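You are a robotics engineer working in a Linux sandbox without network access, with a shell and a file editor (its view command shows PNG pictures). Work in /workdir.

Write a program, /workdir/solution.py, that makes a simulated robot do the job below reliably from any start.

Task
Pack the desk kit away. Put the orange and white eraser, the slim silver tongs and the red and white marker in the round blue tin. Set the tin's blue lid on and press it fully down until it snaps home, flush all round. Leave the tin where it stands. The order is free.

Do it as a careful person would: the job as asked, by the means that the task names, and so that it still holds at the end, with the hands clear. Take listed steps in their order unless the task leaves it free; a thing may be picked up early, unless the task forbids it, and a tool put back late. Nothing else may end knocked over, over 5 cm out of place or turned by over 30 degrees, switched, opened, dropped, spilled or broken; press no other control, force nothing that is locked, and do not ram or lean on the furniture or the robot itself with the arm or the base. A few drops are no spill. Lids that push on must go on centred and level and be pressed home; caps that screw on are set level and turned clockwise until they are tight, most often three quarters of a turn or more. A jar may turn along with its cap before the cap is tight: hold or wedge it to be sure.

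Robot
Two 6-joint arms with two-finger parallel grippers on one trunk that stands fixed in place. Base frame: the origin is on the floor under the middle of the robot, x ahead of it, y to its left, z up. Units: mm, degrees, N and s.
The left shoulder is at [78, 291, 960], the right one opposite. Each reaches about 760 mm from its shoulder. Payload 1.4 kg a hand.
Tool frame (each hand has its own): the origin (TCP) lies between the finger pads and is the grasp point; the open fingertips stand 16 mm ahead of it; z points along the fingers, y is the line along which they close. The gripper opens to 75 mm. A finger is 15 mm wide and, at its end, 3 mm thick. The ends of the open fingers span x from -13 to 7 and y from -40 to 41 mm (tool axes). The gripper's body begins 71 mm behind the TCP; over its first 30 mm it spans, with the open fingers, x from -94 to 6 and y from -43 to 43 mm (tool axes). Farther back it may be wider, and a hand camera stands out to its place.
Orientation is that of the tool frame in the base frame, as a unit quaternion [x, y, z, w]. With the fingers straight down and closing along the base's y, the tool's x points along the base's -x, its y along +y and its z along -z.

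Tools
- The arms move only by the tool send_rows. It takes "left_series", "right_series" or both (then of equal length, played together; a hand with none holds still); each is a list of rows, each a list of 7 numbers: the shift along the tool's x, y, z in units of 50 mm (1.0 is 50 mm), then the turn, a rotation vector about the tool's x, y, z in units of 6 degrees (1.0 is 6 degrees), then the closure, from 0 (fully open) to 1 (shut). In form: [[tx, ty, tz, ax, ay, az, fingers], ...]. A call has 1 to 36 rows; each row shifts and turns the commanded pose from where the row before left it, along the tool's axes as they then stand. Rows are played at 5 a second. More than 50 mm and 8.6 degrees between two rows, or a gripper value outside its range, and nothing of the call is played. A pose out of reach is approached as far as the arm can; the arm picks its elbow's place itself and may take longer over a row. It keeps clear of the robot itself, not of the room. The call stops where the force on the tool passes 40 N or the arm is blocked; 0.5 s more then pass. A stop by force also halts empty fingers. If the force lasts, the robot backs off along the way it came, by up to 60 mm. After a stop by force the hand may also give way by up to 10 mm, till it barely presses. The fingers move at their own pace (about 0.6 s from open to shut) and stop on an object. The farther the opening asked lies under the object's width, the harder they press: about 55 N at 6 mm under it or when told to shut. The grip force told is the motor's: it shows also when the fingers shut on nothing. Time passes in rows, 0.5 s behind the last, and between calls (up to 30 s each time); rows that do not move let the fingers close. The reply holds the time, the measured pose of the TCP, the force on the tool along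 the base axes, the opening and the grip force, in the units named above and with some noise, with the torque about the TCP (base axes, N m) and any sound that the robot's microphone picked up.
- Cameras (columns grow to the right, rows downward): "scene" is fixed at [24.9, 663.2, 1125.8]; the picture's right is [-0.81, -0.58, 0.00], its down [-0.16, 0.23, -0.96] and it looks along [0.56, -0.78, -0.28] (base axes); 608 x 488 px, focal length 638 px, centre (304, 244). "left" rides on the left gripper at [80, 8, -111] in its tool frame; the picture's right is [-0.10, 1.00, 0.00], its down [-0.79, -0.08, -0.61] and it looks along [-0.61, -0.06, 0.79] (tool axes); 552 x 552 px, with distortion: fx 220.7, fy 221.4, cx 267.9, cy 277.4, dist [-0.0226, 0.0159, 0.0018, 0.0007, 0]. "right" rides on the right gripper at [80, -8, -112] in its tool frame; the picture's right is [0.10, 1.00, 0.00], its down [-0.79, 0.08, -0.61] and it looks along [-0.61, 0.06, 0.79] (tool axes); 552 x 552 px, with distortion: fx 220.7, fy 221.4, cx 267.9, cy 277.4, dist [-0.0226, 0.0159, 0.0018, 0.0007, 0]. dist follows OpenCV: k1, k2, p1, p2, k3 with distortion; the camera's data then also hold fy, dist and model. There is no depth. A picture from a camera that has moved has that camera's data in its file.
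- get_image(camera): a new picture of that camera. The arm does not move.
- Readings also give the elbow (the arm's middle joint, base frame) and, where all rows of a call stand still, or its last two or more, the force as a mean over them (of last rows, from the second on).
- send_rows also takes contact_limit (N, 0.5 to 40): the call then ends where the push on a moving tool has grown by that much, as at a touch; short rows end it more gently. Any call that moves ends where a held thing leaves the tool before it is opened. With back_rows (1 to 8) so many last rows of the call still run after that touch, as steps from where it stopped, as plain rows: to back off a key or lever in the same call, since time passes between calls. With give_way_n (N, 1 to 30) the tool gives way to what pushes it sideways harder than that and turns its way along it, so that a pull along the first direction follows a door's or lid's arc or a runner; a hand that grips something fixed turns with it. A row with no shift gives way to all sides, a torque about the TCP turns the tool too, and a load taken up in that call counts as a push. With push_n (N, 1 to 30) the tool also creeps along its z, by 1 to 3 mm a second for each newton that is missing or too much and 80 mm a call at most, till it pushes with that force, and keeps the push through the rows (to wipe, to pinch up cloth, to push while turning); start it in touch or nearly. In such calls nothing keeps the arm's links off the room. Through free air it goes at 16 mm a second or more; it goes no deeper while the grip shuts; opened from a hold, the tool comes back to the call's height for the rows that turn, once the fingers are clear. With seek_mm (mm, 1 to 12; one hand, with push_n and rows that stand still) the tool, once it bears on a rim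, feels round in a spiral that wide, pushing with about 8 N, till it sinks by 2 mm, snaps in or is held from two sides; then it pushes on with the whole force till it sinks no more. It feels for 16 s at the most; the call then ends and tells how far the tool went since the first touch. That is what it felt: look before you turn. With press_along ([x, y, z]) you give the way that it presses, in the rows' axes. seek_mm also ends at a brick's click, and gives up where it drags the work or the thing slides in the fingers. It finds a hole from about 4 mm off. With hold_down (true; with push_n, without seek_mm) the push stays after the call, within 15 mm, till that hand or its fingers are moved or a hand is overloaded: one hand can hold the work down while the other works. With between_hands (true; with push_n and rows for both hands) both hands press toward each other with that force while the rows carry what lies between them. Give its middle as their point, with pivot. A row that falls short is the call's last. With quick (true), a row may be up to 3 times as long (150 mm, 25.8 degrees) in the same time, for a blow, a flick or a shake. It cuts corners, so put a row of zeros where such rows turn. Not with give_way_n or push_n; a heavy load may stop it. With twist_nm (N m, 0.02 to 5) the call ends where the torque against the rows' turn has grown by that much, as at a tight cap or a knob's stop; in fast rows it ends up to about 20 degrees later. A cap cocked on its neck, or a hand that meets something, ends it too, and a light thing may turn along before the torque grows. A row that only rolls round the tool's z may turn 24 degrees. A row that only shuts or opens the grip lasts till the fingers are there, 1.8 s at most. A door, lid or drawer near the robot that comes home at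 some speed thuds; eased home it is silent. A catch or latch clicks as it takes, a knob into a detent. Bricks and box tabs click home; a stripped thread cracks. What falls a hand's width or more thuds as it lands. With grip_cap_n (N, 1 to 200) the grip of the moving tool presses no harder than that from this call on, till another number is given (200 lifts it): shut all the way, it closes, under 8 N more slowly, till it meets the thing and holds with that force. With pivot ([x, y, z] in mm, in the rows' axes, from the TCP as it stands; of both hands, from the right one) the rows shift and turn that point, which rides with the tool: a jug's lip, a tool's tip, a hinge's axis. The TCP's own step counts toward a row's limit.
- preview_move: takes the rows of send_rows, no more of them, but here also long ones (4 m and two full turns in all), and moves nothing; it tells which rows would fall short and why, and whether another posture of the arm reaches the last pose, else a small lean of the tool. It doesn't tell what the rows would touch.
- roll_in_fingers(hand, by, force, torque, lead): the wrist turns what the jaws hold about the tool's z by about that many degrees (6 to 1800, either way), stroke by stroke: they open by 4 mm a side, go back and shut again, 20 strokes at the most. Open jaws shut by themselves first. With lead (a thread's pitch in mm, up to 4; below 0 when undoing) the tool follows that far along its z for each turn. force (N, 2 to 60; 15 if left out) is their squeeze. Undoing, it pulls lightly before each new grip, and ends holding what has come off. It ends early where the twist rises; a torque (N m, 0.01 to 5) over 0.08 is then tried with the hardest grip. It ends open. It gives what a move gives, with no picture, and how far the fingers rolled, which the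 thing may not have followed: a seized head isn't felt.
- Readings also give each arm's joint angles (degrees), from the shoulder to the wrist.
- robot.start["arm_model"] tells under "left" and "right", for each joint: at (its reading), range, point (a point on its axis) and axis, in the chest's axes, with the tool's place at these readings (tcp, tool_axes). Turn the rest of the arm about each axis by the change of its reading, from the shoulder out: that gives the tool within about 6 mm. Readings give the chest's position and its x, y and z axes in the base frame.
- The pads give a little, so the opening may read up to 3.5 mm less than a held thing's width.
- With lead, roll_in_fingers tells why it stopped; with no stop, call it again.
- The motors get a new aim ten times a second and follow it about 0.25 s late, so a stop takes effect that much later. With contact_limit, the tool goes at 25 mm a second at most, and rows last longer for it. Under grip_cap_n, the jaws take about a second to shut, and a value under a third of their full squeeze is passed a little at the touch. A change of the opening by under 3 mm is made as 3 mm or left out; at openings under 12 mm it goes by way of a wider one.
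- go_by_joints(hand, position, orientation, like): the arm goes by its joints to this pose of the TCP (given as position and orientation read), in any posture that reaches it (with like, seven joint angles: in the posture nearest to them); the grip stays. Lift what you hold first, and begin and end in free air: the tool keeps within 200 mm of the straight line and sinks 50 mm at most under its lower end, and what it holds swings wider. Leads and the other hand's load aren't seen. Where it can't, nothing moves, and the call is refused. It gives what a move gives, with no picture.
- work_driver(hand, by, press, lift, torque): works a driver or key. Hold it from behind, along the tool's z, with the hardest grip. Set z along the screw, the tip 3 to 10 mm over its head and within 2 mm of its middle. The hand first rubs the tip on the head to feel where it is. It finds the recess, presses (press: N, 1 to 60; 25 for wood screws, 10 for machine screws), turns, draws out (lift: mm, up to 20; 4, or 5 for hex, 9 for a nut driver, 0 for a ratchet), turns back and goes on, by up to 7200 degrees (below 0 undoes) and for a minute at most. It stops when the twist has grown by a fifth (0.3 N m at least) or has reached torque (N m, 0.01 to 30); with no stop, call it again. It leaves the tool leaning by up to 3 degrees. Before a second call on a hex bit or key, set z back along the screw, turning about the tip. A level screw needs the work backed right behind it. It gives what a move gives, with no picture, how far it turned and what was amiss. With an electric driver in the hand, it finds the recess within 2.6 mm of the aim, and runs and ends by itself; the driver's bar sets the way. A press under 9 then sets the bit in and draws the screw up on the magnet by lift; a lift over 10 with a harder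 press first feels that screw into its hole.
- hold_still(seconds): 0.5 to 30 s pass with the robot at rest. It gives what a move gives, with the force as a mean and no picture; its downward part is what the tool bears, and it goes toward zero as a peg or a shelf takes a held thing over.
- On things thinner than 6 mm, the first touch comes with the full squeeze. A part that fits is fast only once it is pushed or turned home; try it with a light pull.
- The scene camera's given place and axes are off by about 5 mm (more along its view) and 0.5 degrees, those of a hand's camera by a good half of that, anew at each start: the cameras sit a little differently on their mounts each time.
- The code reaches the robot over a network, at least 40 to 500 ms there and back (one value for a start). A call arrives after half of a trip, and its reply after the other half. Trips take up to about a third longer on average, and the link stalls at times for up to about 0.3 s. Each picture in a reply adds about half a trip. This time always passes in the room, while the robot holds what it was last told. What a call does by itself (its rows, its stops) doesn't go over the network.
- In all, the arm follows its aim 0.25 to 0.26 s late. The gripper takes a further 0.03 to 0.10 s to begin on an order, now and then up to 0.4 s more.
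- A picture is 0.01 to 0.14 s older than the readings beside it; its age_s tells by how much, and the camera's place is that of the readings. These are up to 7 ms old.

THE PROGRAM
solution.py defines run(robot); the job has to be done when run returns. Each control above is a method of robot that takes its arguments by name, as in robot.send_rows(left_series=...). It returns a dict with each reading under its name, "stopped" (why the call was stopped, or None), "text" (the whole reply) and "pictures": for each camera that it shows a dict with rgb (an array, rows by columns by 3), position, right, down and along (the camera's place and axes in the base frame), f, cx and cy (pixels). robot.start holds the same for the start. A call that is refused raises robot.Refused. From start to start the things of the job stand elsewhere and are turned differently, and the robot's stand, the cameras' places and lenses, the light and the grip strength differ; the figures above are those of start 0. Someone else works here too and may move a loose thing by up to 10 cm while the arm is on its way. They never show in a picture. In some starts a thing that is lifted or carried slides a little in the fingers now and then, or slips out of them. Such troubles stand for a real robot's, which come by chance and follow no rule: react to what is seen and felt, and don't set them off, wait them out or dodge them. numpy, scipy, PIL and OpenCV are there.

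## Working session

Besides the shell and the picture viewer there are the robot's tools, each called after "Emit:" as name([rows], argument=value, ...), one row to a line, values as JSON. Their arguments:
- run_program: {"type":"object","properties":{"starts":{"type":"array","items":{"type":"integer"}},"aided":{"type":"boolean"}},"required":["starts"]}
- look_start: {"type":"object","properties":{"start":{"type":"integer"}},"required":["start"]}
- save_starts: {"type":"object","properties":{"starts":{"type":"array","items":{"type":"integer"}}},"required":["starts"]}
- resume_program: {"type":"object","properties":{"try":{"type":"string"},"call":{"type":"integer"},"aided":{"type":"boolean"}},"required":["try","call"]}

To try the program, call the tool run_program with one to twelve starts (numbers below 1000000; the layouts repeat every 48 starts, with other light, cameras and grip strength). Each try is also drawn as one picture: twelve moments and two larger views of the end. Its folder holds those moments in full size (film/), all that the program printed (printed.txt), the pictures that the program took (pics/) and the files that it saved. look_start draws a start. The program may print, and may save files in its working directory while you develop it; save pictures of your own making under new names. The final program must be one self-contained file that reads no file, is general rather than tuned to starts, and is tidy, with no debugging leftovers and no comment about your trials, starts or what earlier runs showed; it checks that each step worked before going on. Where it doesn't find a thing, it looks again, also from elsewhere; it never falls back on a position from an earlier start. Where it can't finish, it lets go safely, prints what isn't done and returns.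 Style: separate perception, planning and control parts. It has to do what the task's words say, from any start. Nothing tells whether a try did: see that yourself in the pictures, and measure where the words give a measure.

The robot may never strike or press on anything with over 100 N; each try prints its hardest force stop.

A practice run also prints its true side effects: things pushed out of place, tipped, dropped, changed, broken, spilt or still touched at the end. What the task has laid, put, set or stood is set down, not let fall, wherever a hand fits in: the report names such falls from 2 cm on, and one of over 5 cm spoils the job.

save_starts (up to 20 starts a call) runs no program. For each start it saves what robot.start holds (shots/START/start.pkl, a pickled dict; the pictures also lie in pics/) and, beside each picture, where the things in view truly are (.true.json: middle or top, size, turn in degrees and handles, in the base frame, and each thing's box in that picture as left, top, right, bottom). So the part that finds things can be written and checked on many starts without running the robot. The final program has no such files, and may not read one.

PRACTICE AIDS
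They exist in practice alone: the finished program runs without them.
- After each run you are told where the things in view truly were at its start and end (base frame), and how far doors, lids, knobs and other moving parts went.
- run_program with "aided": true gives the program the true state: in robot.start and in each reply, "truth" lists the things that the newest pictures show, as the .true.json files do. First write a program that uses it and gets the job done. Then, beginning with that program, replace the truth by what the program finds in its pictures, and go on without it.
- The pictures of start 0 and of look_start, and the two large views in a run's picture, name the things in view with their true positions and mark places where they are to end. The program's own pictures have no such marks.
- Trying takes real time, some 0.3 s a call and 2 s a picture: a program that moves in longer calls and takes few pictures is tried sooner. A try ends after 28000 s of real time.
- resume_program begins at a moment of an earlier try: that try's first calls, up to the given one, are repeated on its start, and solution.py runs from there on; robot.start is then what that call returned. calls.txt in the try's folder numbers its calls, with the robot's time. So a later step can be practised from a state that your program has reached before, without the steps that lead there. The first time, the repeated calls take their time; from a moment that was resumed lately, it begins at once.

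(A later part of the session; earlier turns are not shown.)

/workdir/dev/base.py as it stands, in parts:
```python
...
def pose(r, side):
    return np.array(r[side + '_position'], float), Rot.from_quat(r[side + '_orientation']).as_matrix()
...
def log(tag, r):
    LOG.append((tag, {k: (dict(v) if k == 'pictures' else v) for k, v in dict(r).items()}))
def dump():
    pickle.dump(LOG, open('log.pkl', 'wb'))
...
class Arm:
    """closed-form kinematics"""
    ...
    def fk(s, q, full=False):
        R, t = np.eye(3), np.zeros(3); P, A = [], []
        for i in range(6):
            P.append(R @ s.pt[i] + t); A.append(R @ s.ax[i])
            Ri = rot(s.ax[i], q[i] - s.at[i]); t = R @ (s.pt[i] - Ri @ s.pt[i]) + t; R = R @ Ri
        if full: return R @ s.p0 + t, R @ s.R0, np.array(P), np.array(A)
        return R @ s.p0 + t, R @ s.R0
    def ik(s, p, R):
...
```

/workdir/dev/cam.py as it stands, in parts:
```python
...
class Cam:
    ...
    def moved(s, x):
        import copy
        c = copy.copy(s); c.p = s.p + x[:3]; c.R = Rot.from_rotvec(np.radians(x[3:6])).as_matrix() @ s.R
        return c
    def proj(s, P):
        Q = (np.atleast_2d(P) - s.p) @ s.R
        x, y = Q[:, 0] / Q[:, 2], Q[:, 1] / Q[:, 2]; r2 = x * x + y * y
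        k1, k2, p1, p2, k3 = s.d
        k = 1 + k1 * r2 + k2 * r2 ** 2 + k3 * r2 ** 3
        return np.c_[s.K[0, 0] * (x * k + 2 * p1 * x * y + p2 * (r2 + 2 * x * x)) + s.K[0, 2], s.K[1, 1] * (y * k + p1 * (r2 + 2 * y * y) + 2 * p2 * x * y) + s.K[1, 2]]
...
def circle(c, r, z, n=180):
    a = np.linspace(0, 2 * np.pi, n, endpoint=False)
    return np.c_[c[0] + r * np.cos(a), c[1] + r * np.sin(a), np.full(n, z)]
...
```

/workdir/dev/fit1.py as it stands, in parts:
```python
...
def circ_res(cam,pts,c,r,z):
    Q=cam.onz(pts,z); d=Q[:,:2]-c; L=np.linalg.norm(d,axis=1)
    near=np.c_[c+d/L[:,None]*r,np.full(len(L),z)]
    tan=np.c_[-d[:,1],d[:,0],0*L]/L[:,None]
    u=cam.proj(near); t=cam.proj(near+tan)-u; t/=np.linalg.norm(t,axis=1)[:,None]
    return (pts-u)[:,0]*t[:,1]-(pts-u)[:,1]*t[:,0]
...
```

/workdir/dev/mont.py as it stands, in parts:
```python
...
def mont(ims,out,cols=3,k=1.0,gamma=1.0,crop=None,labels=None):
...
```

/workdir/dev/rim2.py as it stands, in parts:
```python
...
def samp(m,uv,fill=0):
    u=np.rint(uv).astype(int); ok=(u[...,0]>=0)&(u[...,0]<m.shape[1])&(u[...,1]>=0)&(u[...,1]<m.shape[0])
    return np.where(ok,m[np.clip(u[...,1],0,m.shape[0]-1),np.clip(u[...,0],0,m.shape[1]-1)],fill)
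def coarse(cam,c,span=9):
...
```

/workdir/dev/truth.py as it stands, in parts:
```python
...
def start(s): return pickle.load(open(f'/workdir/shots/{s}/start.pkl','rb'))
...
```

```bash
cd /workdir; cat > dev/t7.py <<'E'
import sys; sys.path.insert(0,'/workdir/dev')
from rim2 import *; from base import *
import copy
np.set_printoptions(precision=2,suppress=True,linewidth=210)
OUT=pickle.load(open('/workdir/dev/cal.pkl','rb'))
def twist(ax,pt,c): return np.r_[np.cross(ax,c-pt)*np.pi/180,ax]
def feats(a,d,cam,side):
    q=np.array(d[side+'_joint angles'])[a.J]; p,R,P,A=a.fk(q,True)
    com=np.array([P[0],P[1],(P[1]+P[2])/2+.1*(P[2]-P[1]),(P[2]+P[3])/2+.1*(P[3]-P[2]),P[4],p+R@[-40,0,-90]])
    m=np.array([0,0,1.5,1.0,.5,.8]); first=[0,0,1,2,3,5]
    tau=np.array([sum(A[j]@np.cross(com[k]-P[j],[0,0,-9.81*m[k]]) for k in range(6) if first[k]>=j)/1000 for j in range(6)])
    J=np.array([twist(A[j],P[j],cam.p) for j in range(6)])
    lag=a.ik(d['cp'],d['cR'])[0]-q
    F={}
    F['off']=(J,2)
    F['cam']=(np.r_[np.c_[R.T*3,np.zeros((3,3))],np.c_[np.zeros((3,3)),R.T*.3]],1)
    F['sag']=(J[1:]*(tau[1:]*[.05,.1,.3,.5,1])[:,None],2)
    F['sign']=(J[3:]*np.tanh(tau[3:]/0.05)[:,None],.5)
    F['lag']=(J*np.clip(lag/[.25,.9,.7,.5,.5,.4],-1,1)[:,None],.3)
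    F['slope']=(J*((q-[30,40,70,40,90,0])/57)[:,None],2)
    F['sin']=(np.r_[J*np.sin(np.radians(q))[:,None],J*np.cos(np.radians(q))[:,None]],1)
    F['sin2']=(np.r_[J*np.sin(np.radians(2*q))[:,None],J*np.cos(np.radians(2*q))[:,None]],1)
    F['base']=(np.r_[np.c_[np.eye(3)*3,np.zeros((3,3))],[twist(e,P[0],cam.p) for e in np.eye(3)[:2]]],1)
    F['tcp']=(np.r_[np.c_[R.T*3,np.zeros((3,3))],[2*twist(e,p,cam.p) for e in R.T]],1)
    F['tcpw']=(np.r_[np.c_[np.eye(3)*3,np.zeros((3,3))],[2*twist(e,p,cam.p) for e in np.eye(3)]],1)
    rad=np.cross(A[1],[0,0,1])
    F['twist']=(np.array([twist(rad,P[1],cam.p),twist((P[2]-P[1])/264,P[2],cam.p),twist(np.cross(A[1],P[2]-P[1])/264,P[2],cam.p),twist((P[3]-P[2])/252,P[3],cam.p),twist(np.cross(A[1],P[3]-P[2])/252,P[3],cam.p)]),1)
    F['len']=(np.c_[[(P[2]-P[1])/264,(P[3]-P[2])/252,np.cross(A[4],A[3]),A[1]],np.zeros((4,3))],2)
    return F
DATA={}
for (s,side),(st,c,V) in OUT.items():
    a=Arm(st,side); D=[]
    for d,pts in V:
        cam=Cam(d['pic'])
        x=least_squares(lambda x:np.r_[circ_res(cam.moved(x),pts,c,97.5,810),x[5]*1,x[:3]*0.003],coarse(cam,c)[1],loss='cauchy',f_scale=.5).x
        r=circ_res(cam.moved(x),pts,c,97.5,810)
        if r.std()>0.335 or len(pts)<150: continue
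        Jx=np.array([(circ_res(cam.moved(x+e*1e-2),pts,c,97.5,810)-r)/1e-2 for e in np.eye(6)]).T/np.sqrt(len(pts))
        D.append((feats(a,d,cam,side),Jx,x))
    DATA[s,side]=D
pickle.dump(DATA,open('/workdir/dev/lin.pkl','wb'))
E
python3 dev/t7.py 2>/dev/null; cat > dev/t8.py <<'E'
import pickle,numpy as np
np.set_printoptions(precision=2,suppress=True,linewidth=210)
DATA=pickle.load(open('/workdir/dev/lin.pkl','rb'))
def fit(D,names,noise=0.1):
    A=[Jx@np.vstack([F[n][0]*F[n][1] for n in names]).T for F,Jx,x in D]; b=[Jx@x for F,Jx,x in D]
    def solve(I):
        M=np.vstack([A[i] for i in I]); y=np.concatenate([b[i] for i in I])
        return np.linalg.solve(M.T@M+noise**2*np.eye(M.shape[1]),M.T@y)
    w=solve(range(len(D)))
    return w,np.sqrt(np.mean([np.sum((A[i]@w-b[i])**2) for i in range(len(D))])),np.sqrt(np.mean([np.sum((A[i]@solve([j for j in range(len(D)) if j!=i])-b[i])**2) for i in range(len(D))]))
if __name__=='__main__':
  cur=['off','cam']; allf=list(next(iter(DATA.values()))[0][0])
  print([len(D) for D in DATA.values()])
  for it in range(5):
    best=[]
    for n in allf:
        if n in cur: continue
        r=np.array([fit(D,cur+[n])[1:] for D in DATA.values()]); best.append((r[:,1].mean(),n))
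        if it<2: print(cur,n,r[:,0],r[:,1])
    cur.append(min(best)[1]); print('->',cur,min(best)[0])
    for k,D in DATA.items():
        if it<3: print('   ',k,fit(D,cur)[0])
E
python3 dev/t8.py
```

```text
[13, 15, 12, 14, 13, 14]
['off', 'cam'] sag [0.84 0.64 0.74 0.5  0.86 1.5 ] [1.62 0.92 1.41 0.83 1.56 2.31]
['off', 'cam'] sign [1.69 0.81 0.8  0.73 0.86 1.69] [2.98 1.16 1.28 1.02 1.37 2.77]
['off', 'cam'] lag [1.54 0.77 0.56 0.79 0.48 1.03] [3.03 1.31 1.11 1.62 0.83 1.97]
['off', 'cam'] slope [0.74 0.65 0.71 0.44 0.76 0.9 ] [1.54 1.   1.6  0.72 1.32 1.55]
['off', 'cam'] sin [0.61 0.61 0.58 0.41 0.73 0.85] [1.8  1.13 1.73 0.85 1.69 2.26]
['off', 'cam'] sin2 [0.62 0.6  0.56 0.42 0.74 0.83] [2.05 1.28 1.74 0.96 2.24 2.38]
['off', 'cam'] base [0.58 0.68 0.63 0.47 0.82 0.91] [0.96 1.   1.15 0.71 1.32 1.43]
['off', 'cam'] tcp [1.76 0.84 0.8  0.82 0.94 1.77] [2.92 1.15 1.14 1.18 1.51 2.74]
['off', 'cam'] tcpw [0.63 0.71 0.63 0.44 0.84 0.99] [1.09 1.12 1.02 0.75 1.54 1.58]
['off', 'cam'] twist [1.72 0.62 0.63 0.77 0.83 1.62] [3.75 0.95 1.19 1.33 1.74 3.03]
['off', 'cam'] len [0.7  0.65 0.72 0.39 0.9  1.34] [1.18 0.92 1.28 0.63 1.6  1.87]
-> ['off', 'cam', 'base'] 1.095561014472416
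    (2, 'left') [ 0.43  1.    0.07 -1.99  0.51 -1.07 -0.98 -0.11  1.32 -0.03 -1.33  0.26 -3.57  1.11  1.45 -0.09 -1.9 ]
    (2, 'right') [ 0.51  0.77 -0.07 -1.2   0.66  0.14  1.72  0.3  -2.44  0.51 -0.02 -0.07 -1.64 -1.52 -0.45  0.5  -1.39]
    (7, 'left') [-0.12  1.   -0.11  0.05 -0.38 -0.39  0.94 -0.36 -0.77 -2.01 -2.22  0.11  0.59 -0.32 -0.57 -0.09 -1.79]
    (7, 'right') [ 0.04  0.35 -0.12 -0.74 -0.18  0.73  0.35 -0.12 -2.39 -0.22 -0.86 -0.02 -2.31 -0.71 -0.01 -0.17 -0.55]
    (20, 'left') [ 0.1   0.5  -0.38  0.77 -0.06 -1.4   2.02  0.98 -4.04  0.61 -0.82  0.21  1.46 -0.18 -1.83  0.2  -0.91]
    (20, 'right') [-0.07  1.59 -0.53  2.56 -0.08 -2.24  0.21 -1.05 -0.94 -1.46  0.69 -0.2   5.55  0.87 -1.85  0.43 -2.56]
['off', 'cam', 'base'] sag [0.51 0.56 0.61 0.38 0.78 0.8 ] [1.09 0.97 1.37 0.71 1.37 1.49]
['off', 'cam', 'base'] sign [0.53 0.61 0.59 0.4  0.75 0.83] [0.93 0.95 1.23 0.61 1.22 1.41]
['off', 'cam', 'base'] lag [0.33 0.51 0.44 0.42 0.34 0.39] [0.66 0.98 1.4  0.86 0.76 0.91]
['off', 'cam', 'base'] slope [0.46 0.56 0.59 0.3  0.75 0.69] [1.08 0.93 1.57 0.53 1.52 1.46]
['off', 'cam', 'base'] sin [0.31 0.51 0.49 0.28 0.71 0.63] [1.17 1.   1.66 0.59 1.87 1.82]
['off', 'cam', 'base'] sin2 [0.28 0.5  0.48 0.28 0.72 0.61] [1.05 1.08 1.87 0.67 2.59 2.04]
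['off', 'cam', 'base'] tcp [0.58 0.68 0.63 0.47 0.82 0.9 ] [0.96 1.   1.15 0.72 1.33 1.43]
['off', 'cam', 'base'] tcpw [0.54 0.67 0.57 0.4  0.8  0.87] [1.01 1.11 1.08 0.71 1.49 1.65]
['off', 'cam', 'base'] twist [0.54 0.46 0.46 0.39 0.77 0.85] [1.15 0.85 0.95 0.75 1.78 1.65]
['off', 'cam', 'base'] len [0.52 0.64 0.61 0.32 0.81 0.8 ] [1.1  1.01 1.33 0.56 1.46 1.5 ]
-> ['off', 'cam', 'base', 'lag'] 0.9281098776403572
    (2, 'left') [ 0.42  0.64  0.03 -2.    0.47 -1.04 -1.08 -0.25  0.94 -0.47 -1.17  0.23 -3.73  1.25  0.98  0.2  -1.26 -0.37 -0.03  0.07  0.07  0.18 -0.69]
    (2, 'right') [ 0.29  0.45 -0.21 -1.31  0.62 -0.09  1.76  0.43 -2.71  0.48  0.24 -0.01 -2.9  -0.88 -0.04 -0.09 -0.53 -0.47 -0.02  0.2   0.22  0.02  0.73]
    (7, 'left') [ 0.06  0.74 -0.12 -0.07 -0.1  -0.25  0.74  0.09 -0.8  -0.94 -1.26  0.03  0.25  0.09  0.09  0.21 -1.14 -0.52 -0.05  0.   -0.02  0.03  0.27]
    (7, 'right') [-0.05  0.34 -0.07 -0.78 -0.27  0.69  0.31  0.04 -1.9   0.13 -1.    0.05 -2.62 -0.59  0.55 -0.23 -0.56 -0.25 -0.15 -0.13 -0.08 -0.17  0.06]
    (20, 'left') [ 0.07  0.49 -0.31  0.5  -0.15 -1.49  2.16  0.8  -3.35  0.22 -0.92  0.15  0.74  0.19  0.66  0.47 -0.4  -0.62 -0.3  -0.18 -0.16 -0.62  0.53]
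    (20, 'right') [-0.37  1.39 -0.81  2.4  -0.11 -2.2   0.02 -0.96 -1.05 -1.09  1.51 -0.15  3.28  2.28 -0.28 -0.29 -1.52 -0.63 -0.29 -0.04 -0.02 -0.31  0.6 ]
-> ['off', 'cam', 'base', 'lag', 'slope'] 0.8979188295110286
    (2, 'left') [ 0.47  0.   -0.2  -1.56  0.5  -1.11 -1.29 -0.22  1.32 -0.27 -0.82  0.19 -3.76  1.67 -0.73  0.5  -0.62 -0.31 -0.2  -0.05  0.01  0.16 -0.47 -0.22  0.25  0.05 -0.14 -0.1  -0.14]
    (2, 'right') [ 0.37  0.1   0.11 -1.    0.64 -0.06  1.51  0.44 -0.6   0.48  0.62 -0.08 -2.49 -1.21 -0.59  0.25 -1.04 -0.38 -0.04  0.26  0.27  0.11  0.57 -0.03 -0.12 -0.38 -0.59 -0.63  0.  ]
    (7, 'left') [ 0.06  0.24  0.56 -0.39 -0.11 -0.26  0.93  0.21 -1.45 -1.2  -1.66  0.    1.69 -0.92 -0.89  0.39 -1.2  -0.7  -0.15  0.05  0.6  -0.65  1.61  0.28 -0.28 -0.43 -0.74  0.46 -0.17]
    (7, 'right') [ 0.05 -0.27  0.16 -0.67 -0.15  0.72  0.02 -0.21 -0.52 -0.51 -0.64  0.11 -2.66 -1.26 -0.41 -0.19 -0.29 -0.17 -0.08 -0.08 -0.11 -0.27 -0.24 -0.25 -0.08 -0.29 -0.46 -0.34 -0.1 ]
    (20, 'left') [ 0.05  0.04  0.14  0.32 -0.13 -1.46  2.18  0.86 -2.83  0.32 -0.96  0.11  0.99 -0.12  0.7   0.57 -0.17 -0.62 -0.28 -0.1  -0.12 -0.69  0.46 -0.01 -0.22 -0.3  -0.21 -0.12 -0.01]
    (20, 'right') [-0.48  0.16 -0.51  2.14 -0.14 -2.28 -0.43 -0.94 -0.94 -1.35  2.08 -0.21  2.51  2.39 -0.45 -1.15  0.38 -0.54 -0.11  0.29 -0.05 -0.32  0.81 -0.53 -0.03 -0.11 -0.   -0.23  0.04]
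-> ['off', 'cam', 'base', 'lag', 'slope', 'sag'] 0.8913469304271407
-> ['off', 'cam', 'base', 'lag', 'slope', 'sag', 'tcp'] 0.8867118659934761
```

```bash
cd /workdir; python3 - <<'E'
import re
s=open('dev/t7.py').read()
s=s.replace("    return F\n","    F['rad']=(np.array([np.r_[(cam.p-np.r_[c,810])/97.5,0,0,0]]),1)\n    F['lag1']=(J[[0,4,5]]*np.clip(lag/[.15,.9,.7,.5,.3,.2],-1,1)[[0,4,5],None],.2)\n    F['bt']=(np.c_[np.eye(3)*5,np.zeros((3,3))],1)\n    F['wr']=(np.array([twist(e,p,cam.p) for e in np.eye(3)]),2)\n    return F\n")
open('dev/t7.py','w').write(s)
E
python3 dev/t7.py 2>/dev/null; python3 - <<'E'
import sys; sys.path.insert(0,'/workdir/dev')
from t8 import *
for names in (['rad','off','cam','lag1','base'],['rad','off','cam','lag1','bt'],['rad','off','cam','lag1','sag'],['rad','off','cam','lag1','len'],['rad','off','cam','lag1','slope'],['rad','off','cam','lag1','wr'],['rad','off','cam','lag1','base','sag'],['rad','off','cam','lag1','base','slope','sag','len','sign','twist']):
    print(names)
    for k,D in DATA.items():
        w,a,b=fit(D,names,0.15); print('  ',k[0],k[1][0],round(a,2),round(b,2),w if len(w)<27 else w[:16])
E
```

```text
['rad', 'off', 'cam', 'lag1', 'base']
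   2 l 0.35 0.61 [-0.23  0.43  0.61  0.07 -2.    0.46 -1.05 -1.04 -0.16  1.02 -0.29 -1.2   0.19 -0.44  0.23 -0.57 -3.78  1.31  0.98  0.22 -1.34]
   2 r 0.52 0.98 [-0.4   0.34  0.02 -0.07 -1.29  0.62  0.01  1.79  0.4  -2.45  0.56  0.38 -0.06 -0.62 -0.12 -0.07 -2.87 -1.14 -0.16 -0.44 -0.22]
   7 l 0.41 1.06 [-0.46  0.05  0.26 -0.01 -0.1  -0.08 -0.22  0.77  0.12 -1.15 -0.89 -0.94  0.   -0.74  0.22  0.1   0.1   0.03 -0.19  0.59 -0.56]
   7 r 0.33 0.6 [-1.42  0.03 -0.35  0.15 -0.97 -0.25  0.67  0.66 -0.19 -2.14 -0.32 -0.66  0.09 -0.22 -0.17  0.42 -3.16 -1.4   0.91 -0.49  0.43]
   20 l 0.5 0.92 [-0.01  0.06  0.49 -0.12  0.36 -0.01 -1.48  2.16  1.04 -3.37  0.75 -1.01  0.11 -0.64 -0.67  0.64  0.72 -0.27  0.69  0.28 -0.5 ]
   20 r 0.47 0.88 [-1.27 -0.35  0.21 -0.18  2.17 -0.11 -2.07  0.2  -1.11 -0.56 -1.56  1.68 -0.06 -0.78 -0.45  0.26  2.86  1.8  -0.06 -0.99 -0.41]
['rad', 'off', 'cam', 'lag1', 'bt']
   2 l 0.49 0.8 [-0.92  0.28 -0.05  0.34 -2.22  0.61 -1.02 -0.97 -0.36  1.31 -0.8  -0.73  0.25 -0.5  -0.04 -0.86 -2.82  0.47  1.24]
   2 r 0.55 1.0 [-0.3   0.17  0.07 -0.08 -1.26  0.69  0.03  1.95  0.54 -2.4   0.8   0.   -0.09 -0.62 -0.13 -0.35 -1.98 -0.04 -0.04]
   7 l 0.53 1.03 [-0.64  0.07  0.24 -0.03 -0.19  0.02 -0.35  0.67 -0.13 -0.59 -1.28 -0.68  0.08 -0.79  0.15  0.72 -0.22  0.44  0.29]
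   7 r 0.36 0.62 [-1.41  0.04  0.06  0.09 -1.04 -0.18  0.66  0.64 -0.14 -2.21 -0.21 -0.71  0.07 -0.23 -0.18  0.57 -1.94 -0.88  0.63]
   20 l 0.53 0.9 [-0.27  0.06  0.39 -0.04  0.24  0.09 -1.49  2.26  0.95 -3.32  0.57 -0.94  0.12 -0.63 -0.76  0.68  0.3  -0.15  1.01]
   20 r 0.64 1.07 [-1.32 -0.32  0.22 -0.1   2.09  0.07 -2.19 -0.06 -0.89 -0.88 -1.27  2.41 -0.1  -0.71 -0.3   0.59  1.84  0.95 -0.19]
['rad', 'off', 'cam', 'lag1', 'sag']
   2 l 0.71 1.48 [ 1.25  0.47 -1.34  1.21 -1.68  0.51 -1.09 -1.18 -0.41  0.24 -0.96 -2.06  0.27 -0.45 -0.01 -0.68  1.39 -0.15 -1.13 -0.74  1.88]
   2 r 0.57 1.07 [ 0.58  0.45 -1.71  1.37 -1.37  0.72  0.07  1.94  0.54 -0.67  0.79 -0.31 -0.1  -0.46  0.03 -0.31  1.64 -0.85  1.15  2.47  0.94]
   7 l 0.51 1.06 [-0.23  0.02 -0.07 -0.3  -0.08  0.01 -0.32  0.66 -0.25 -0.5  -1.63 -0.85  0.1  -0.81  0.11  0.2   0.23  0.71  0.    0.34  0.44]
   7 r 0.48 0.95 [ 0.41  0.14 -1.36  0.33 -0.75  0.06  0.86  0.48 -0.06 -1.82 -0.26 -1.61  0.06 -0.13 -0.41 -0.73  1.45  0.96 -0.17  0.31  2.7 ]
   20 l 0.55 1.14 [-0.74  0.05 -0.05  0.52  0.24  0.07 -1.53  2.    1.01 -3.05  0.76 -0.19  0.08 -0.59 -0.63  0.95  0.22 -1.11  0.61  0.63 -1.57]
   20 r 0.79 1.55 [-2.91 -0.36 -0.22  0.32  1.42  0.02 -2.11 -0.06 -0.8   2.31 -1.    3.33 -0.16 -0.78 -0.49  0.32  0.13 -0.89  2.35  2.04 -0.19]
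['rad', 'off', 'cam', 'lag1', 'len']
   2 l 0.47 0.82 [ 1.31  0.4  -0.03  0.23 -2.11  0.61 -1.08 -1.91 -0.28  0.98 -0.61 -0.86  0.23 -0.49 -0.03 -0.57 -2.58 -3.42  1.59 -1.18]
   2 r 0.52 0.99 [ 1.03  0.29  0.11 -0.1  -1.26  0.74 -0.08  1.46  0.41 -2.65  0.54 -0.17 -0.05 -0.58 -0.07  0.09 -2.45 -1.68 -0.07  1.62]
   7 l 0.51 1.07 [-0.37 -0.    0.19 -0.04 -0.11  0.06 -0.35  0.52 -0.03 -0.72 -1.12 -0.67  0.07 -0.77  0.1   0.38  0.13 -1.03 -0.41 -0.49]
   7 r 0.33 0.67 [ 0.46  0.12  0.17 -0.01 -1.   -0.12  0.75 -0.1  -0.02 -1.9  -0.15 -0.91  0.07 -0.22 -0.26  0.57 -2.27 -2.27 -2.12 -0.8 ]
   20 l 0.55 1.02 [-0.65  0.09  0.2  -0.12  0.41  0.07 -1.46  2.21  0.91 -3.4   0.49 -0.6   0.12 -0.61 -0.72  0.52  1.02 -0.09 -0.05  0.35]
   20 r 0.63 1.13 [-2.78 -0.44  0.18 -0.13  2.14  0.08 -2.21  0.47 -1.06 -0.78 -1.49  2.61 -0.08 -0.7  -0.28  0.43  2.12  1.83  0.74  1.32]
['rad', 'off', 'cam', 'lag1', 'slope']
   2 l 0.59 1.24 [ 2.16  0.47 -1.15  2.   -2.47  0.53 -1.11 -2.05 -0.45  1.68 -1.05 -1.24  0.26 -0.43  0.14 -0.27 -0.21 -0.18 -0.72 -0.34 -0.22 -0.12]
   2 r 0.57 1.19 [ 2.17  0.45 -0.51  0.91 -1.38  0.71 -0.06  1.31  0.6  -0.97  0.83 -0.63 -0.11 -0.47  0.03  0.4  -0.42 -0.23 -0.57 -0.43 -0.58 -0.05]
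   7 l 0.48 1.41 [ 0.4   0.05  0.02  0.35 -0.4   0.05 -0.3   0.3  -0.25 -0.09 -1.52 -0.75  0.1  -0.84  0.15 -0.06 -0.19 -0.44 -0.47 -0.27 -0.19 -0.03]
   7 r 0.4 0.77 [ 0.35  0.11 -0.77  1.15 -0.97 -0.02  0.76  0.41 -0.06 -1.54 -0.3  -1.46  0.06 -0.08 -0.4  -0.33  0.03  0.1  -0.36 -0.26 -0.06 -0.18]
   20 l 0.52 1.12 [-0.85  0.06  0.14 -0.5   0.88  0.07 -1.52  2.33  0.93 -2.69  0.59 -0.74  0.09 -0.55 -0.63  1.27  0.04  0.48  0.31 -0.03 -0.2   0.12]
   20 r 0.64 1.21 [-3.7  -0.37 -0.02 -0.8   2.81 -0.01 -2.21  0.5  -0.85  1.81 -0.95  3.38 -0.14 -0.64 -0.09  1.01  0.1   0.44  0.32 -0.32 -0.93  0.04]
['rad', 'off', 'cam', 'lag1', 'wr']
   2 l 0.93 1.75 [ 2.53  0.35  0.56 -0.78 -0.03 -0.07 -1.11 -2.29 -0.27  0.24 -0.85 -0.67  0.22 -0.45  0.18 -0.81 -0.25 -1.62  0.29]
   2 r 0.71 1.37 [ 1.5   0.54  0.32 -0.29 -0.59  1.04 -0.03  2.09  0.73 -2.57  0.73 -1.44 -0.1  -0.62 -0.25 -0.85  0.49 -0.07 -0.21]
   7 l 0.44 0.8 [-0.15 -0.09  0.23 -0.09 -0.01 -0.49  0.19  0.72  0.14 -0.7  -1.4  -1.03 -0.08 -0.77  0.02  0.55  0.74 -0.51 -0.2 ]
   7 r 0.69 1.29 [ 1.13  0.11  0.49 -0.54  0.17  0.02  1.24  0.43  0.03 -3.14  0.2  -1.94  0.12  0.03 -0.06  0.75  0.01 -0.67  0.42]
   20 l 0.52 1.0 [-0.57 -0.04  0.11 -0.02  0.16 -0.2  -1.11  2.18  1.   -3.31  0.32 -0.64  0.03 -0.68 -0.53  0.23  0.48  0.01 -0.34]
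   20 r 0.75 1.41 [-3.34 -0.49  0.03  0.09  1.23 -0.62 -1.96  0.84 -0.92  0.16 -0.87  1.89 -0.13 -0.79 -0.19 -0.57 -1.01  0.31 -0.19]
['rad', 'off', 'cam', 'lag1', 'base', 'sag']
   2 l 0.31 0.64 [ 0.09  0.45 -0.32  0.46 -1.9   0.46 -1.09 -1.26 -0.1   1.22 -0.19 -1.06  0.18 -0.43  0.16 -0.24 -2.97  1.01 -0.13  0.41 -1.03  0.67 -0.24  0.25  0.02  0.92]
   2 r 0.47 0.98 [-0.31  0.35 -0.39  0.71 -1.56  0.62  0.07  1.6   0.38 -0.66  0.5   0.85 -0.06 -0.53  0.01 -0.28 -2.59 -0.93  0.07  0.01 -0.94  0.68 -0.81  1.49  2.31  0.6 ]
   7 l 0.39 1.22 [-0.13  0.03  0.1  -0.12 -0.27 -0.14 -0.2   0.62 -0.02 -0.6  -1.26 -0.93  0.02 -0.8   0.03 -0.26  0.12  0.04 -0.56  0.61 -0.58  0.09  0.2   0.84 -0.06  0.17]
   7 r 0.31 0.67 [-1.03  0.06 -0.73  0.38 -1.06 -0.17  0.71  0.44 -0.15 -1.19 -0.3  -0.56  0.08 -0.23 -0.26  0.12 -2.8  -1.24  0.48 -0.29  0.09  0.54 -0.12  0.79  0.57  1.38]
   20 l 0.48 1.16 [-0.14  0.04  0.9  -0.11  0.15 -0.04 -1.48  2.26  1.02 -2.66  0.73 -1.02  0.1  -0.64 -0.62  0.54  0.13 -0.09  1.7   0.14 -0.84 -0.18 -0.14  0.49  0.82 -1.45]
   20 r 0.43 0.96 [-1.51 -0.36  0.12  0.55  1.88 -0.15 -2.08  0.28 -1.16  0.51 -1.62  1.81 -0.06 -0.73 -0.37  0.19  2.59  1.59  0.46 -0.8  -0.86  0.28 -1.02  0.98  1.55  0.57]
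['rad', 'off', 'cam', 'lag1', 'base', 'slope', 'sag', 'len', 'sign', 'twist']
   2 l 0.23 0.82 [ 0.46  0.64  0.11  0.02 -1.59  0.28 -1.11 -1.48 -0.18  1.01 -0.24 -1.06  0.19 -0.41  0.19  0.35]
   2 r 0.23 0.63 [-0.04  0.1   0.07 -0.04 -0.89  1.3   0.06  1.71  0.26 -0.52  0.38  0.12 -0.06 -0.5   0.07 -0.2 ]
   7 l 0.24 1.47 [-0.02  0.09 -0.13  0.01 -0.17 -0.04 -0.14  0.4   0.15  0.57 -0.54 -0.9  -0.02 -0.7  -0.61 -0.13]
   7 r 0.22 0.75 [ 0.13  0.01 -0.52  0.08 -0.62 -0.45  0.81 -0.07 -0.   -0.49 -0.21 -0.42  0.09 -0.1  -0.25  0.83]
   20 l 0.31 1.38 [ 0.03 -0.28  0.55 -0.52  0.44 -0.26 -1.19  1.84  0.69 -2.33  0.69 -0.24  0.08 -0.75 -0.5   0.52]
   20 r 0.3 0.97 [-0.51 -0.43  0.92 -0.55  1.7  -0.37 -2.12 -0.23 -1.04  0.41 -1.48  2.18 -0.1  -0.73 -0.03  0.68]
```

```bash
cd /workdir; cat > dev/t9.py <<'E'
import sys; sys.path.insert(0,'/workdir/dev')
from rim2 import *; from base import *
import copy
OUT=pickle.load(open('/workdir/dev/cal.pkl','rb'))
ims=[]; G={}
for (s,side),(st,c,V) in OUT.items():
    gs=[]; mp=[]; mR=[]
    for d,_ in V:
        cam=Cam(d['pic']); p,R=pose(d,side); mp.append(R.T@(cam.p-p)); mR.append(R.T@cam.R)
        g=np.log(cv2.GaussianBlur(cam.rgb.astype(np.float32),(0,0),0.6)+10)
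        gs.append(np.sqrt((cv2.Sobel(g,-1,1,0)**2+cv2.Sobel(g,-1,0,1)**2).mean(2)))
    g=np.median(gs,0); cam.p=np.mean(mp,0); cam.R=Rot.from_matrix(mR).mean().as_matrix(); G[s,side]=(cam,g)
    print(s,side,cam.p,cam.R[:,2].round(3),cam.K[0,0],cam.K[:2,2],V[0][0][side+'_opening'])
    A,B=np.meshgrid(np.arange(-80,80,.25),np.arange(-90,30,.25))
    uv=cam.proj(np.c_[0*A.ravel()+5,A.ravel(),B.ravel()]).astype('float32').reshape(*A.shape,2)
    a=cv2.remap(np.clip(np.sqrt(g)*250,0,255).astype('uint8'),uv[...,0],uv[...,1],cv2.INTER_CUBIC); a=np.dstack([a]*3)
    for t in range(-200,200,10):
        if -80<=t<80: a[::(2 if t==0 else 8),int((t+80)*4)]=(255,0,0)
        if -90<=t<30: a[int((t+90)*4),::(2 if t==0 else 8)]=(255,0,0)
    ims.append(a)
mont([ims[i] for i in (0,2,4,1,3,5)],'/workdir/dev/z.png',3,1,1); pickle.dump(G,open('/workdir/dev/G.pkl','wb'))
E
python3 dev/t9.py
```

```text
2 left [  80.     7.7 -111.4] [-0.6 -0.1  0.8] 220.7 [267.9 277.4] 75.0
2 right [  80.3   -7.6 -111.5] [-0.6  0.1  0.8] 220.7 [267.9 277.4] 75.0
7 left [  80.1    8.  -111.2] [-0.6 -0.1  0.8] 220.7 [267.9 277.4] 75.1
7 right [  80.    -8.2 -111.1] [-0.6  0.1  0.8] 220.7 [267.9 277.4] 75.1
20 left [  78.9    7.4 -109.6] [-0.6 -0.1  0.8] 220.7 [267.9 277.4] 75.0
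20 right [  80.4   -7.6 -111.5] [-0.6  0.1  0.8] 220.7 [267.9 277.4] 75.0
```

View /workdir/dev/z.png

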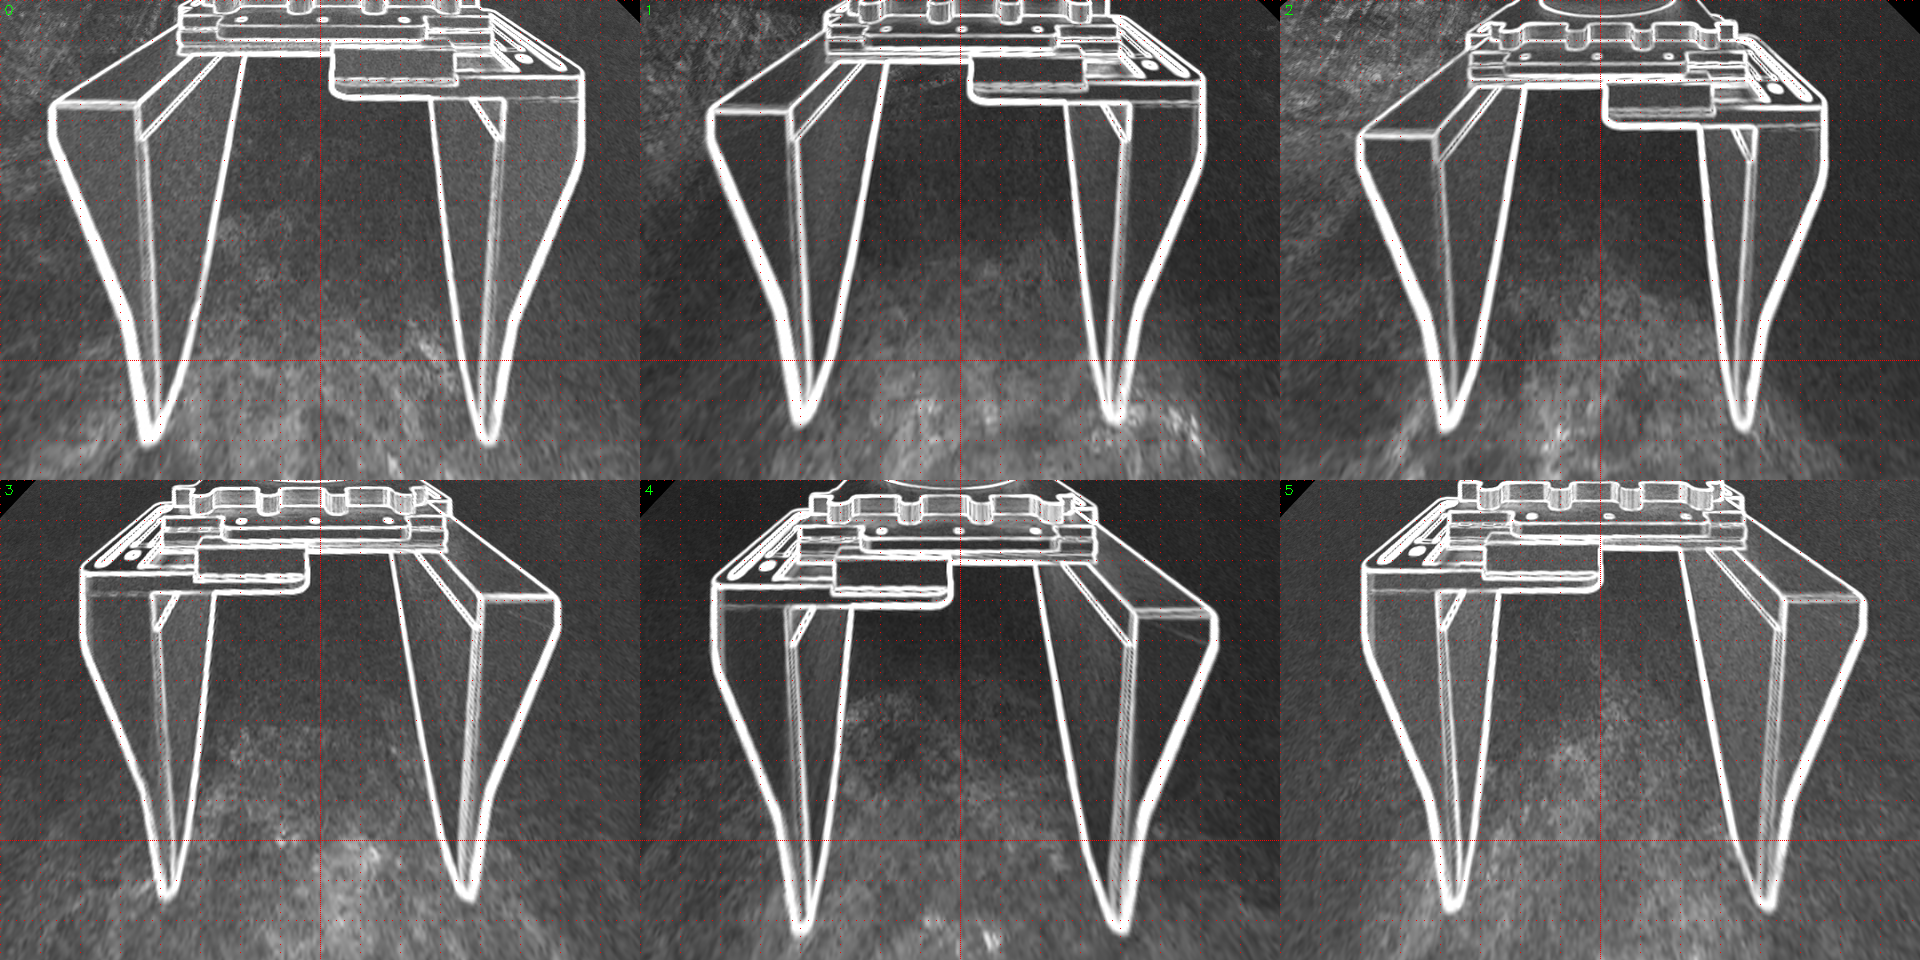

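```bash
cd /workdir; cat > dev/t10.py <<'E'
import sys; sys.path.insert(0,'/workdir/dev')
from rim2 import *; from base import *; from truth import start
from scipy.optimize import minimize
np.set_printoptions(precision=2,suppress=True,linewidth=210)
G=pickle.load(open('/workdir/dev/G.pkl','rb'))
def pts_of(v):
    # outer: 3 segments, inner front edge, back edge
    lines=[[(5,v[0],14),(5,v[1],-9)],[(5,v[2],-14),(5,v[3],-48)],[(5,v[4],-55),(5,v[4],-60)],[(-10,v[5],12),(-40,v[6],-18)]]
    P=np.vstack([np.linspace(a,b,n) for (a,b),n in zip(lines,(12,18,4,12))]+[[[5,v[7],v[8]]]*3])
    return np.vstack([P,P*[1,-1,1]])
def score(cam,g,P,t):
    uv=cam.proj(P-t); return map_coordinates(g,uv.T[::-1],order=1).mean()
def fit(cam,g,P):
    g1=cv2.GaussianBlur(np.sqrt(g),(0,0),1.2); g0=cv2.GaussianBlur(np.sqrt(g),(0,0),.6)
    r=np.arange(-12,12.1,1); T=np.stack(np.meshgrid(r,r[6:-6],r),-1).reshape(-1,3)
    uv=cam.proj((P[None]-T[:,None]).reshape(-1,3)).reshape(len(T),-1,2)
    t=T[samp(g1,uv).mean(1).argmax()]
    s=minimize(lambda t:-score(cam,g0,P,t),t,method='Nelder-Mead',options=dict(initial_simplex=t+np.r_[np.zeros((1,3)),np.eye(3)*.7],xatol=.02,fatol=1e-5))
    return s.x,-s.fun
v=np.array([41.8,47,49,63,64,39,40,40.3,16.5])
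GG={k:(c,cv2.GaussianBlur(np.sqrt(g),(0,0),.6)) for k,(c,g) in G.items()}
for it in range(4):
    ts={k:fit(c,g,pts_of(v)) for k,(c,g) in G.items()}
    v=minimize(lambda v:-sum(score(c,g,pts_of(v),ts[k][0]) for k,(c,g) in GG.items()),v,method='Powell',bounds=[(x-2,x+2) for x in v]).x
    print(v)
for k in ts: print(k,ts[k])
ims=[]
for k,(c,g) in G.items():
    a=np.dstack([np.clip(np.sqrt(g)*150,0,255).astype('uint8')]*3); a=cv2.resize(a[220:400,80:460],None,fx=2.5,fy=2.5,interpolation=cv2.INTER_CUBIC)
    for u in c.proj(pts_of(v)-ts[k][0]): cv2.circle(a,tuple(np.round((u-(80,220)+.5)*2.5-.5).astype(int)),1,(255,0,0),-1)
    ims.append(a)
mont(ims[:4],'/workdir/dev/z.png',2)
for side in ('left','right'):
  T=[]
  for s in range(48):
    d=start(s); cam=Cam(d['pictures'][side]); p,R=pose(d,side); cam.p=R.T@(cam.p-p); cam.R=R.T@cam.R
    g=np.log(cv2.GaussianBlur(cam.rgb.astype(np.float32),(0,0),0.6)+10); g=np.sqrt((cv2.Sobel(g,-1,1,0)**2+cv2.Sobel(g,-1,0,1)**2).mean(2))
    t,sc=fit(cam,np.minimum(g,.6),pts_of(v)); T.append(t)
    if s in (2,7,20): print(s,side,t,sc)
  T=np.array(T); print(side,'mean',T.mean(0),np.median(T,0),'sd',T.std(0),np.abs(T).max(0))
E
python3 dev/t10.py
```

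```text
[42.89 46.72 48.79 62.97 63.95 38.33 40.63 38.7  16.58]
[42.89 46.76 48.8  62.97 63.84 38.31 40.62 38.78 16.85]
[42.88 46.76 48.83 62.97 63.84 38.25 40.61 38.79 16.91]
[42.87 46.76 48.85 62.97 63.76 38.24 40.59 38.71 16.92]
(2, 'left') (array([-2.12, -0.07,  3.39]), np.float64(1.4113950729370117))
(2, 'right') (array([ 6.19,  0.33, -4.8 ]), np.float64(1.2272040843963623))
(7, 'left') (array([3.15, 0.74, 0.22]), np.float64(1.3018640279769897))
(7, 'right') (array([ 1.96, -0.27, -6.01]), np.float64(1.1578240394592285))
(20, 'left') (array([ 7.94,  2.26, -9.72]), np.float64(1.3516137599945068))
(20, 'right') (array([ 2.77, -2.68, -2.79]), np.float64(1.2520872354507446))
2 left [-2.5   0.16  2.18] 0.722673237323761
7 left [ 3.46  0.78 -1.28] 0.7309343218803406
20 left [  7.54   2.34 -10.73] 0.7014535665512085
left mean [ 2.    1.53 -2.93] [ 1.72  1.6  -2.71] sd [2.87 1.87 3.77] [ 9.69  6.15 12.91]
2 right [ 6.    0.09 -5.42] 0.7327999472618103
7 right [ 1.97 -0.77 -6.64] 0.7362658381462097
20 right [ 1.52 -2.99 -1.6 ] 0.683266282081604
right mean [ 1.49  0.17 -1.92] [ 1.47  0.37 -1.55] sd [2.78 1.65 2.8 ] [7.15 3.75 9.55]
```

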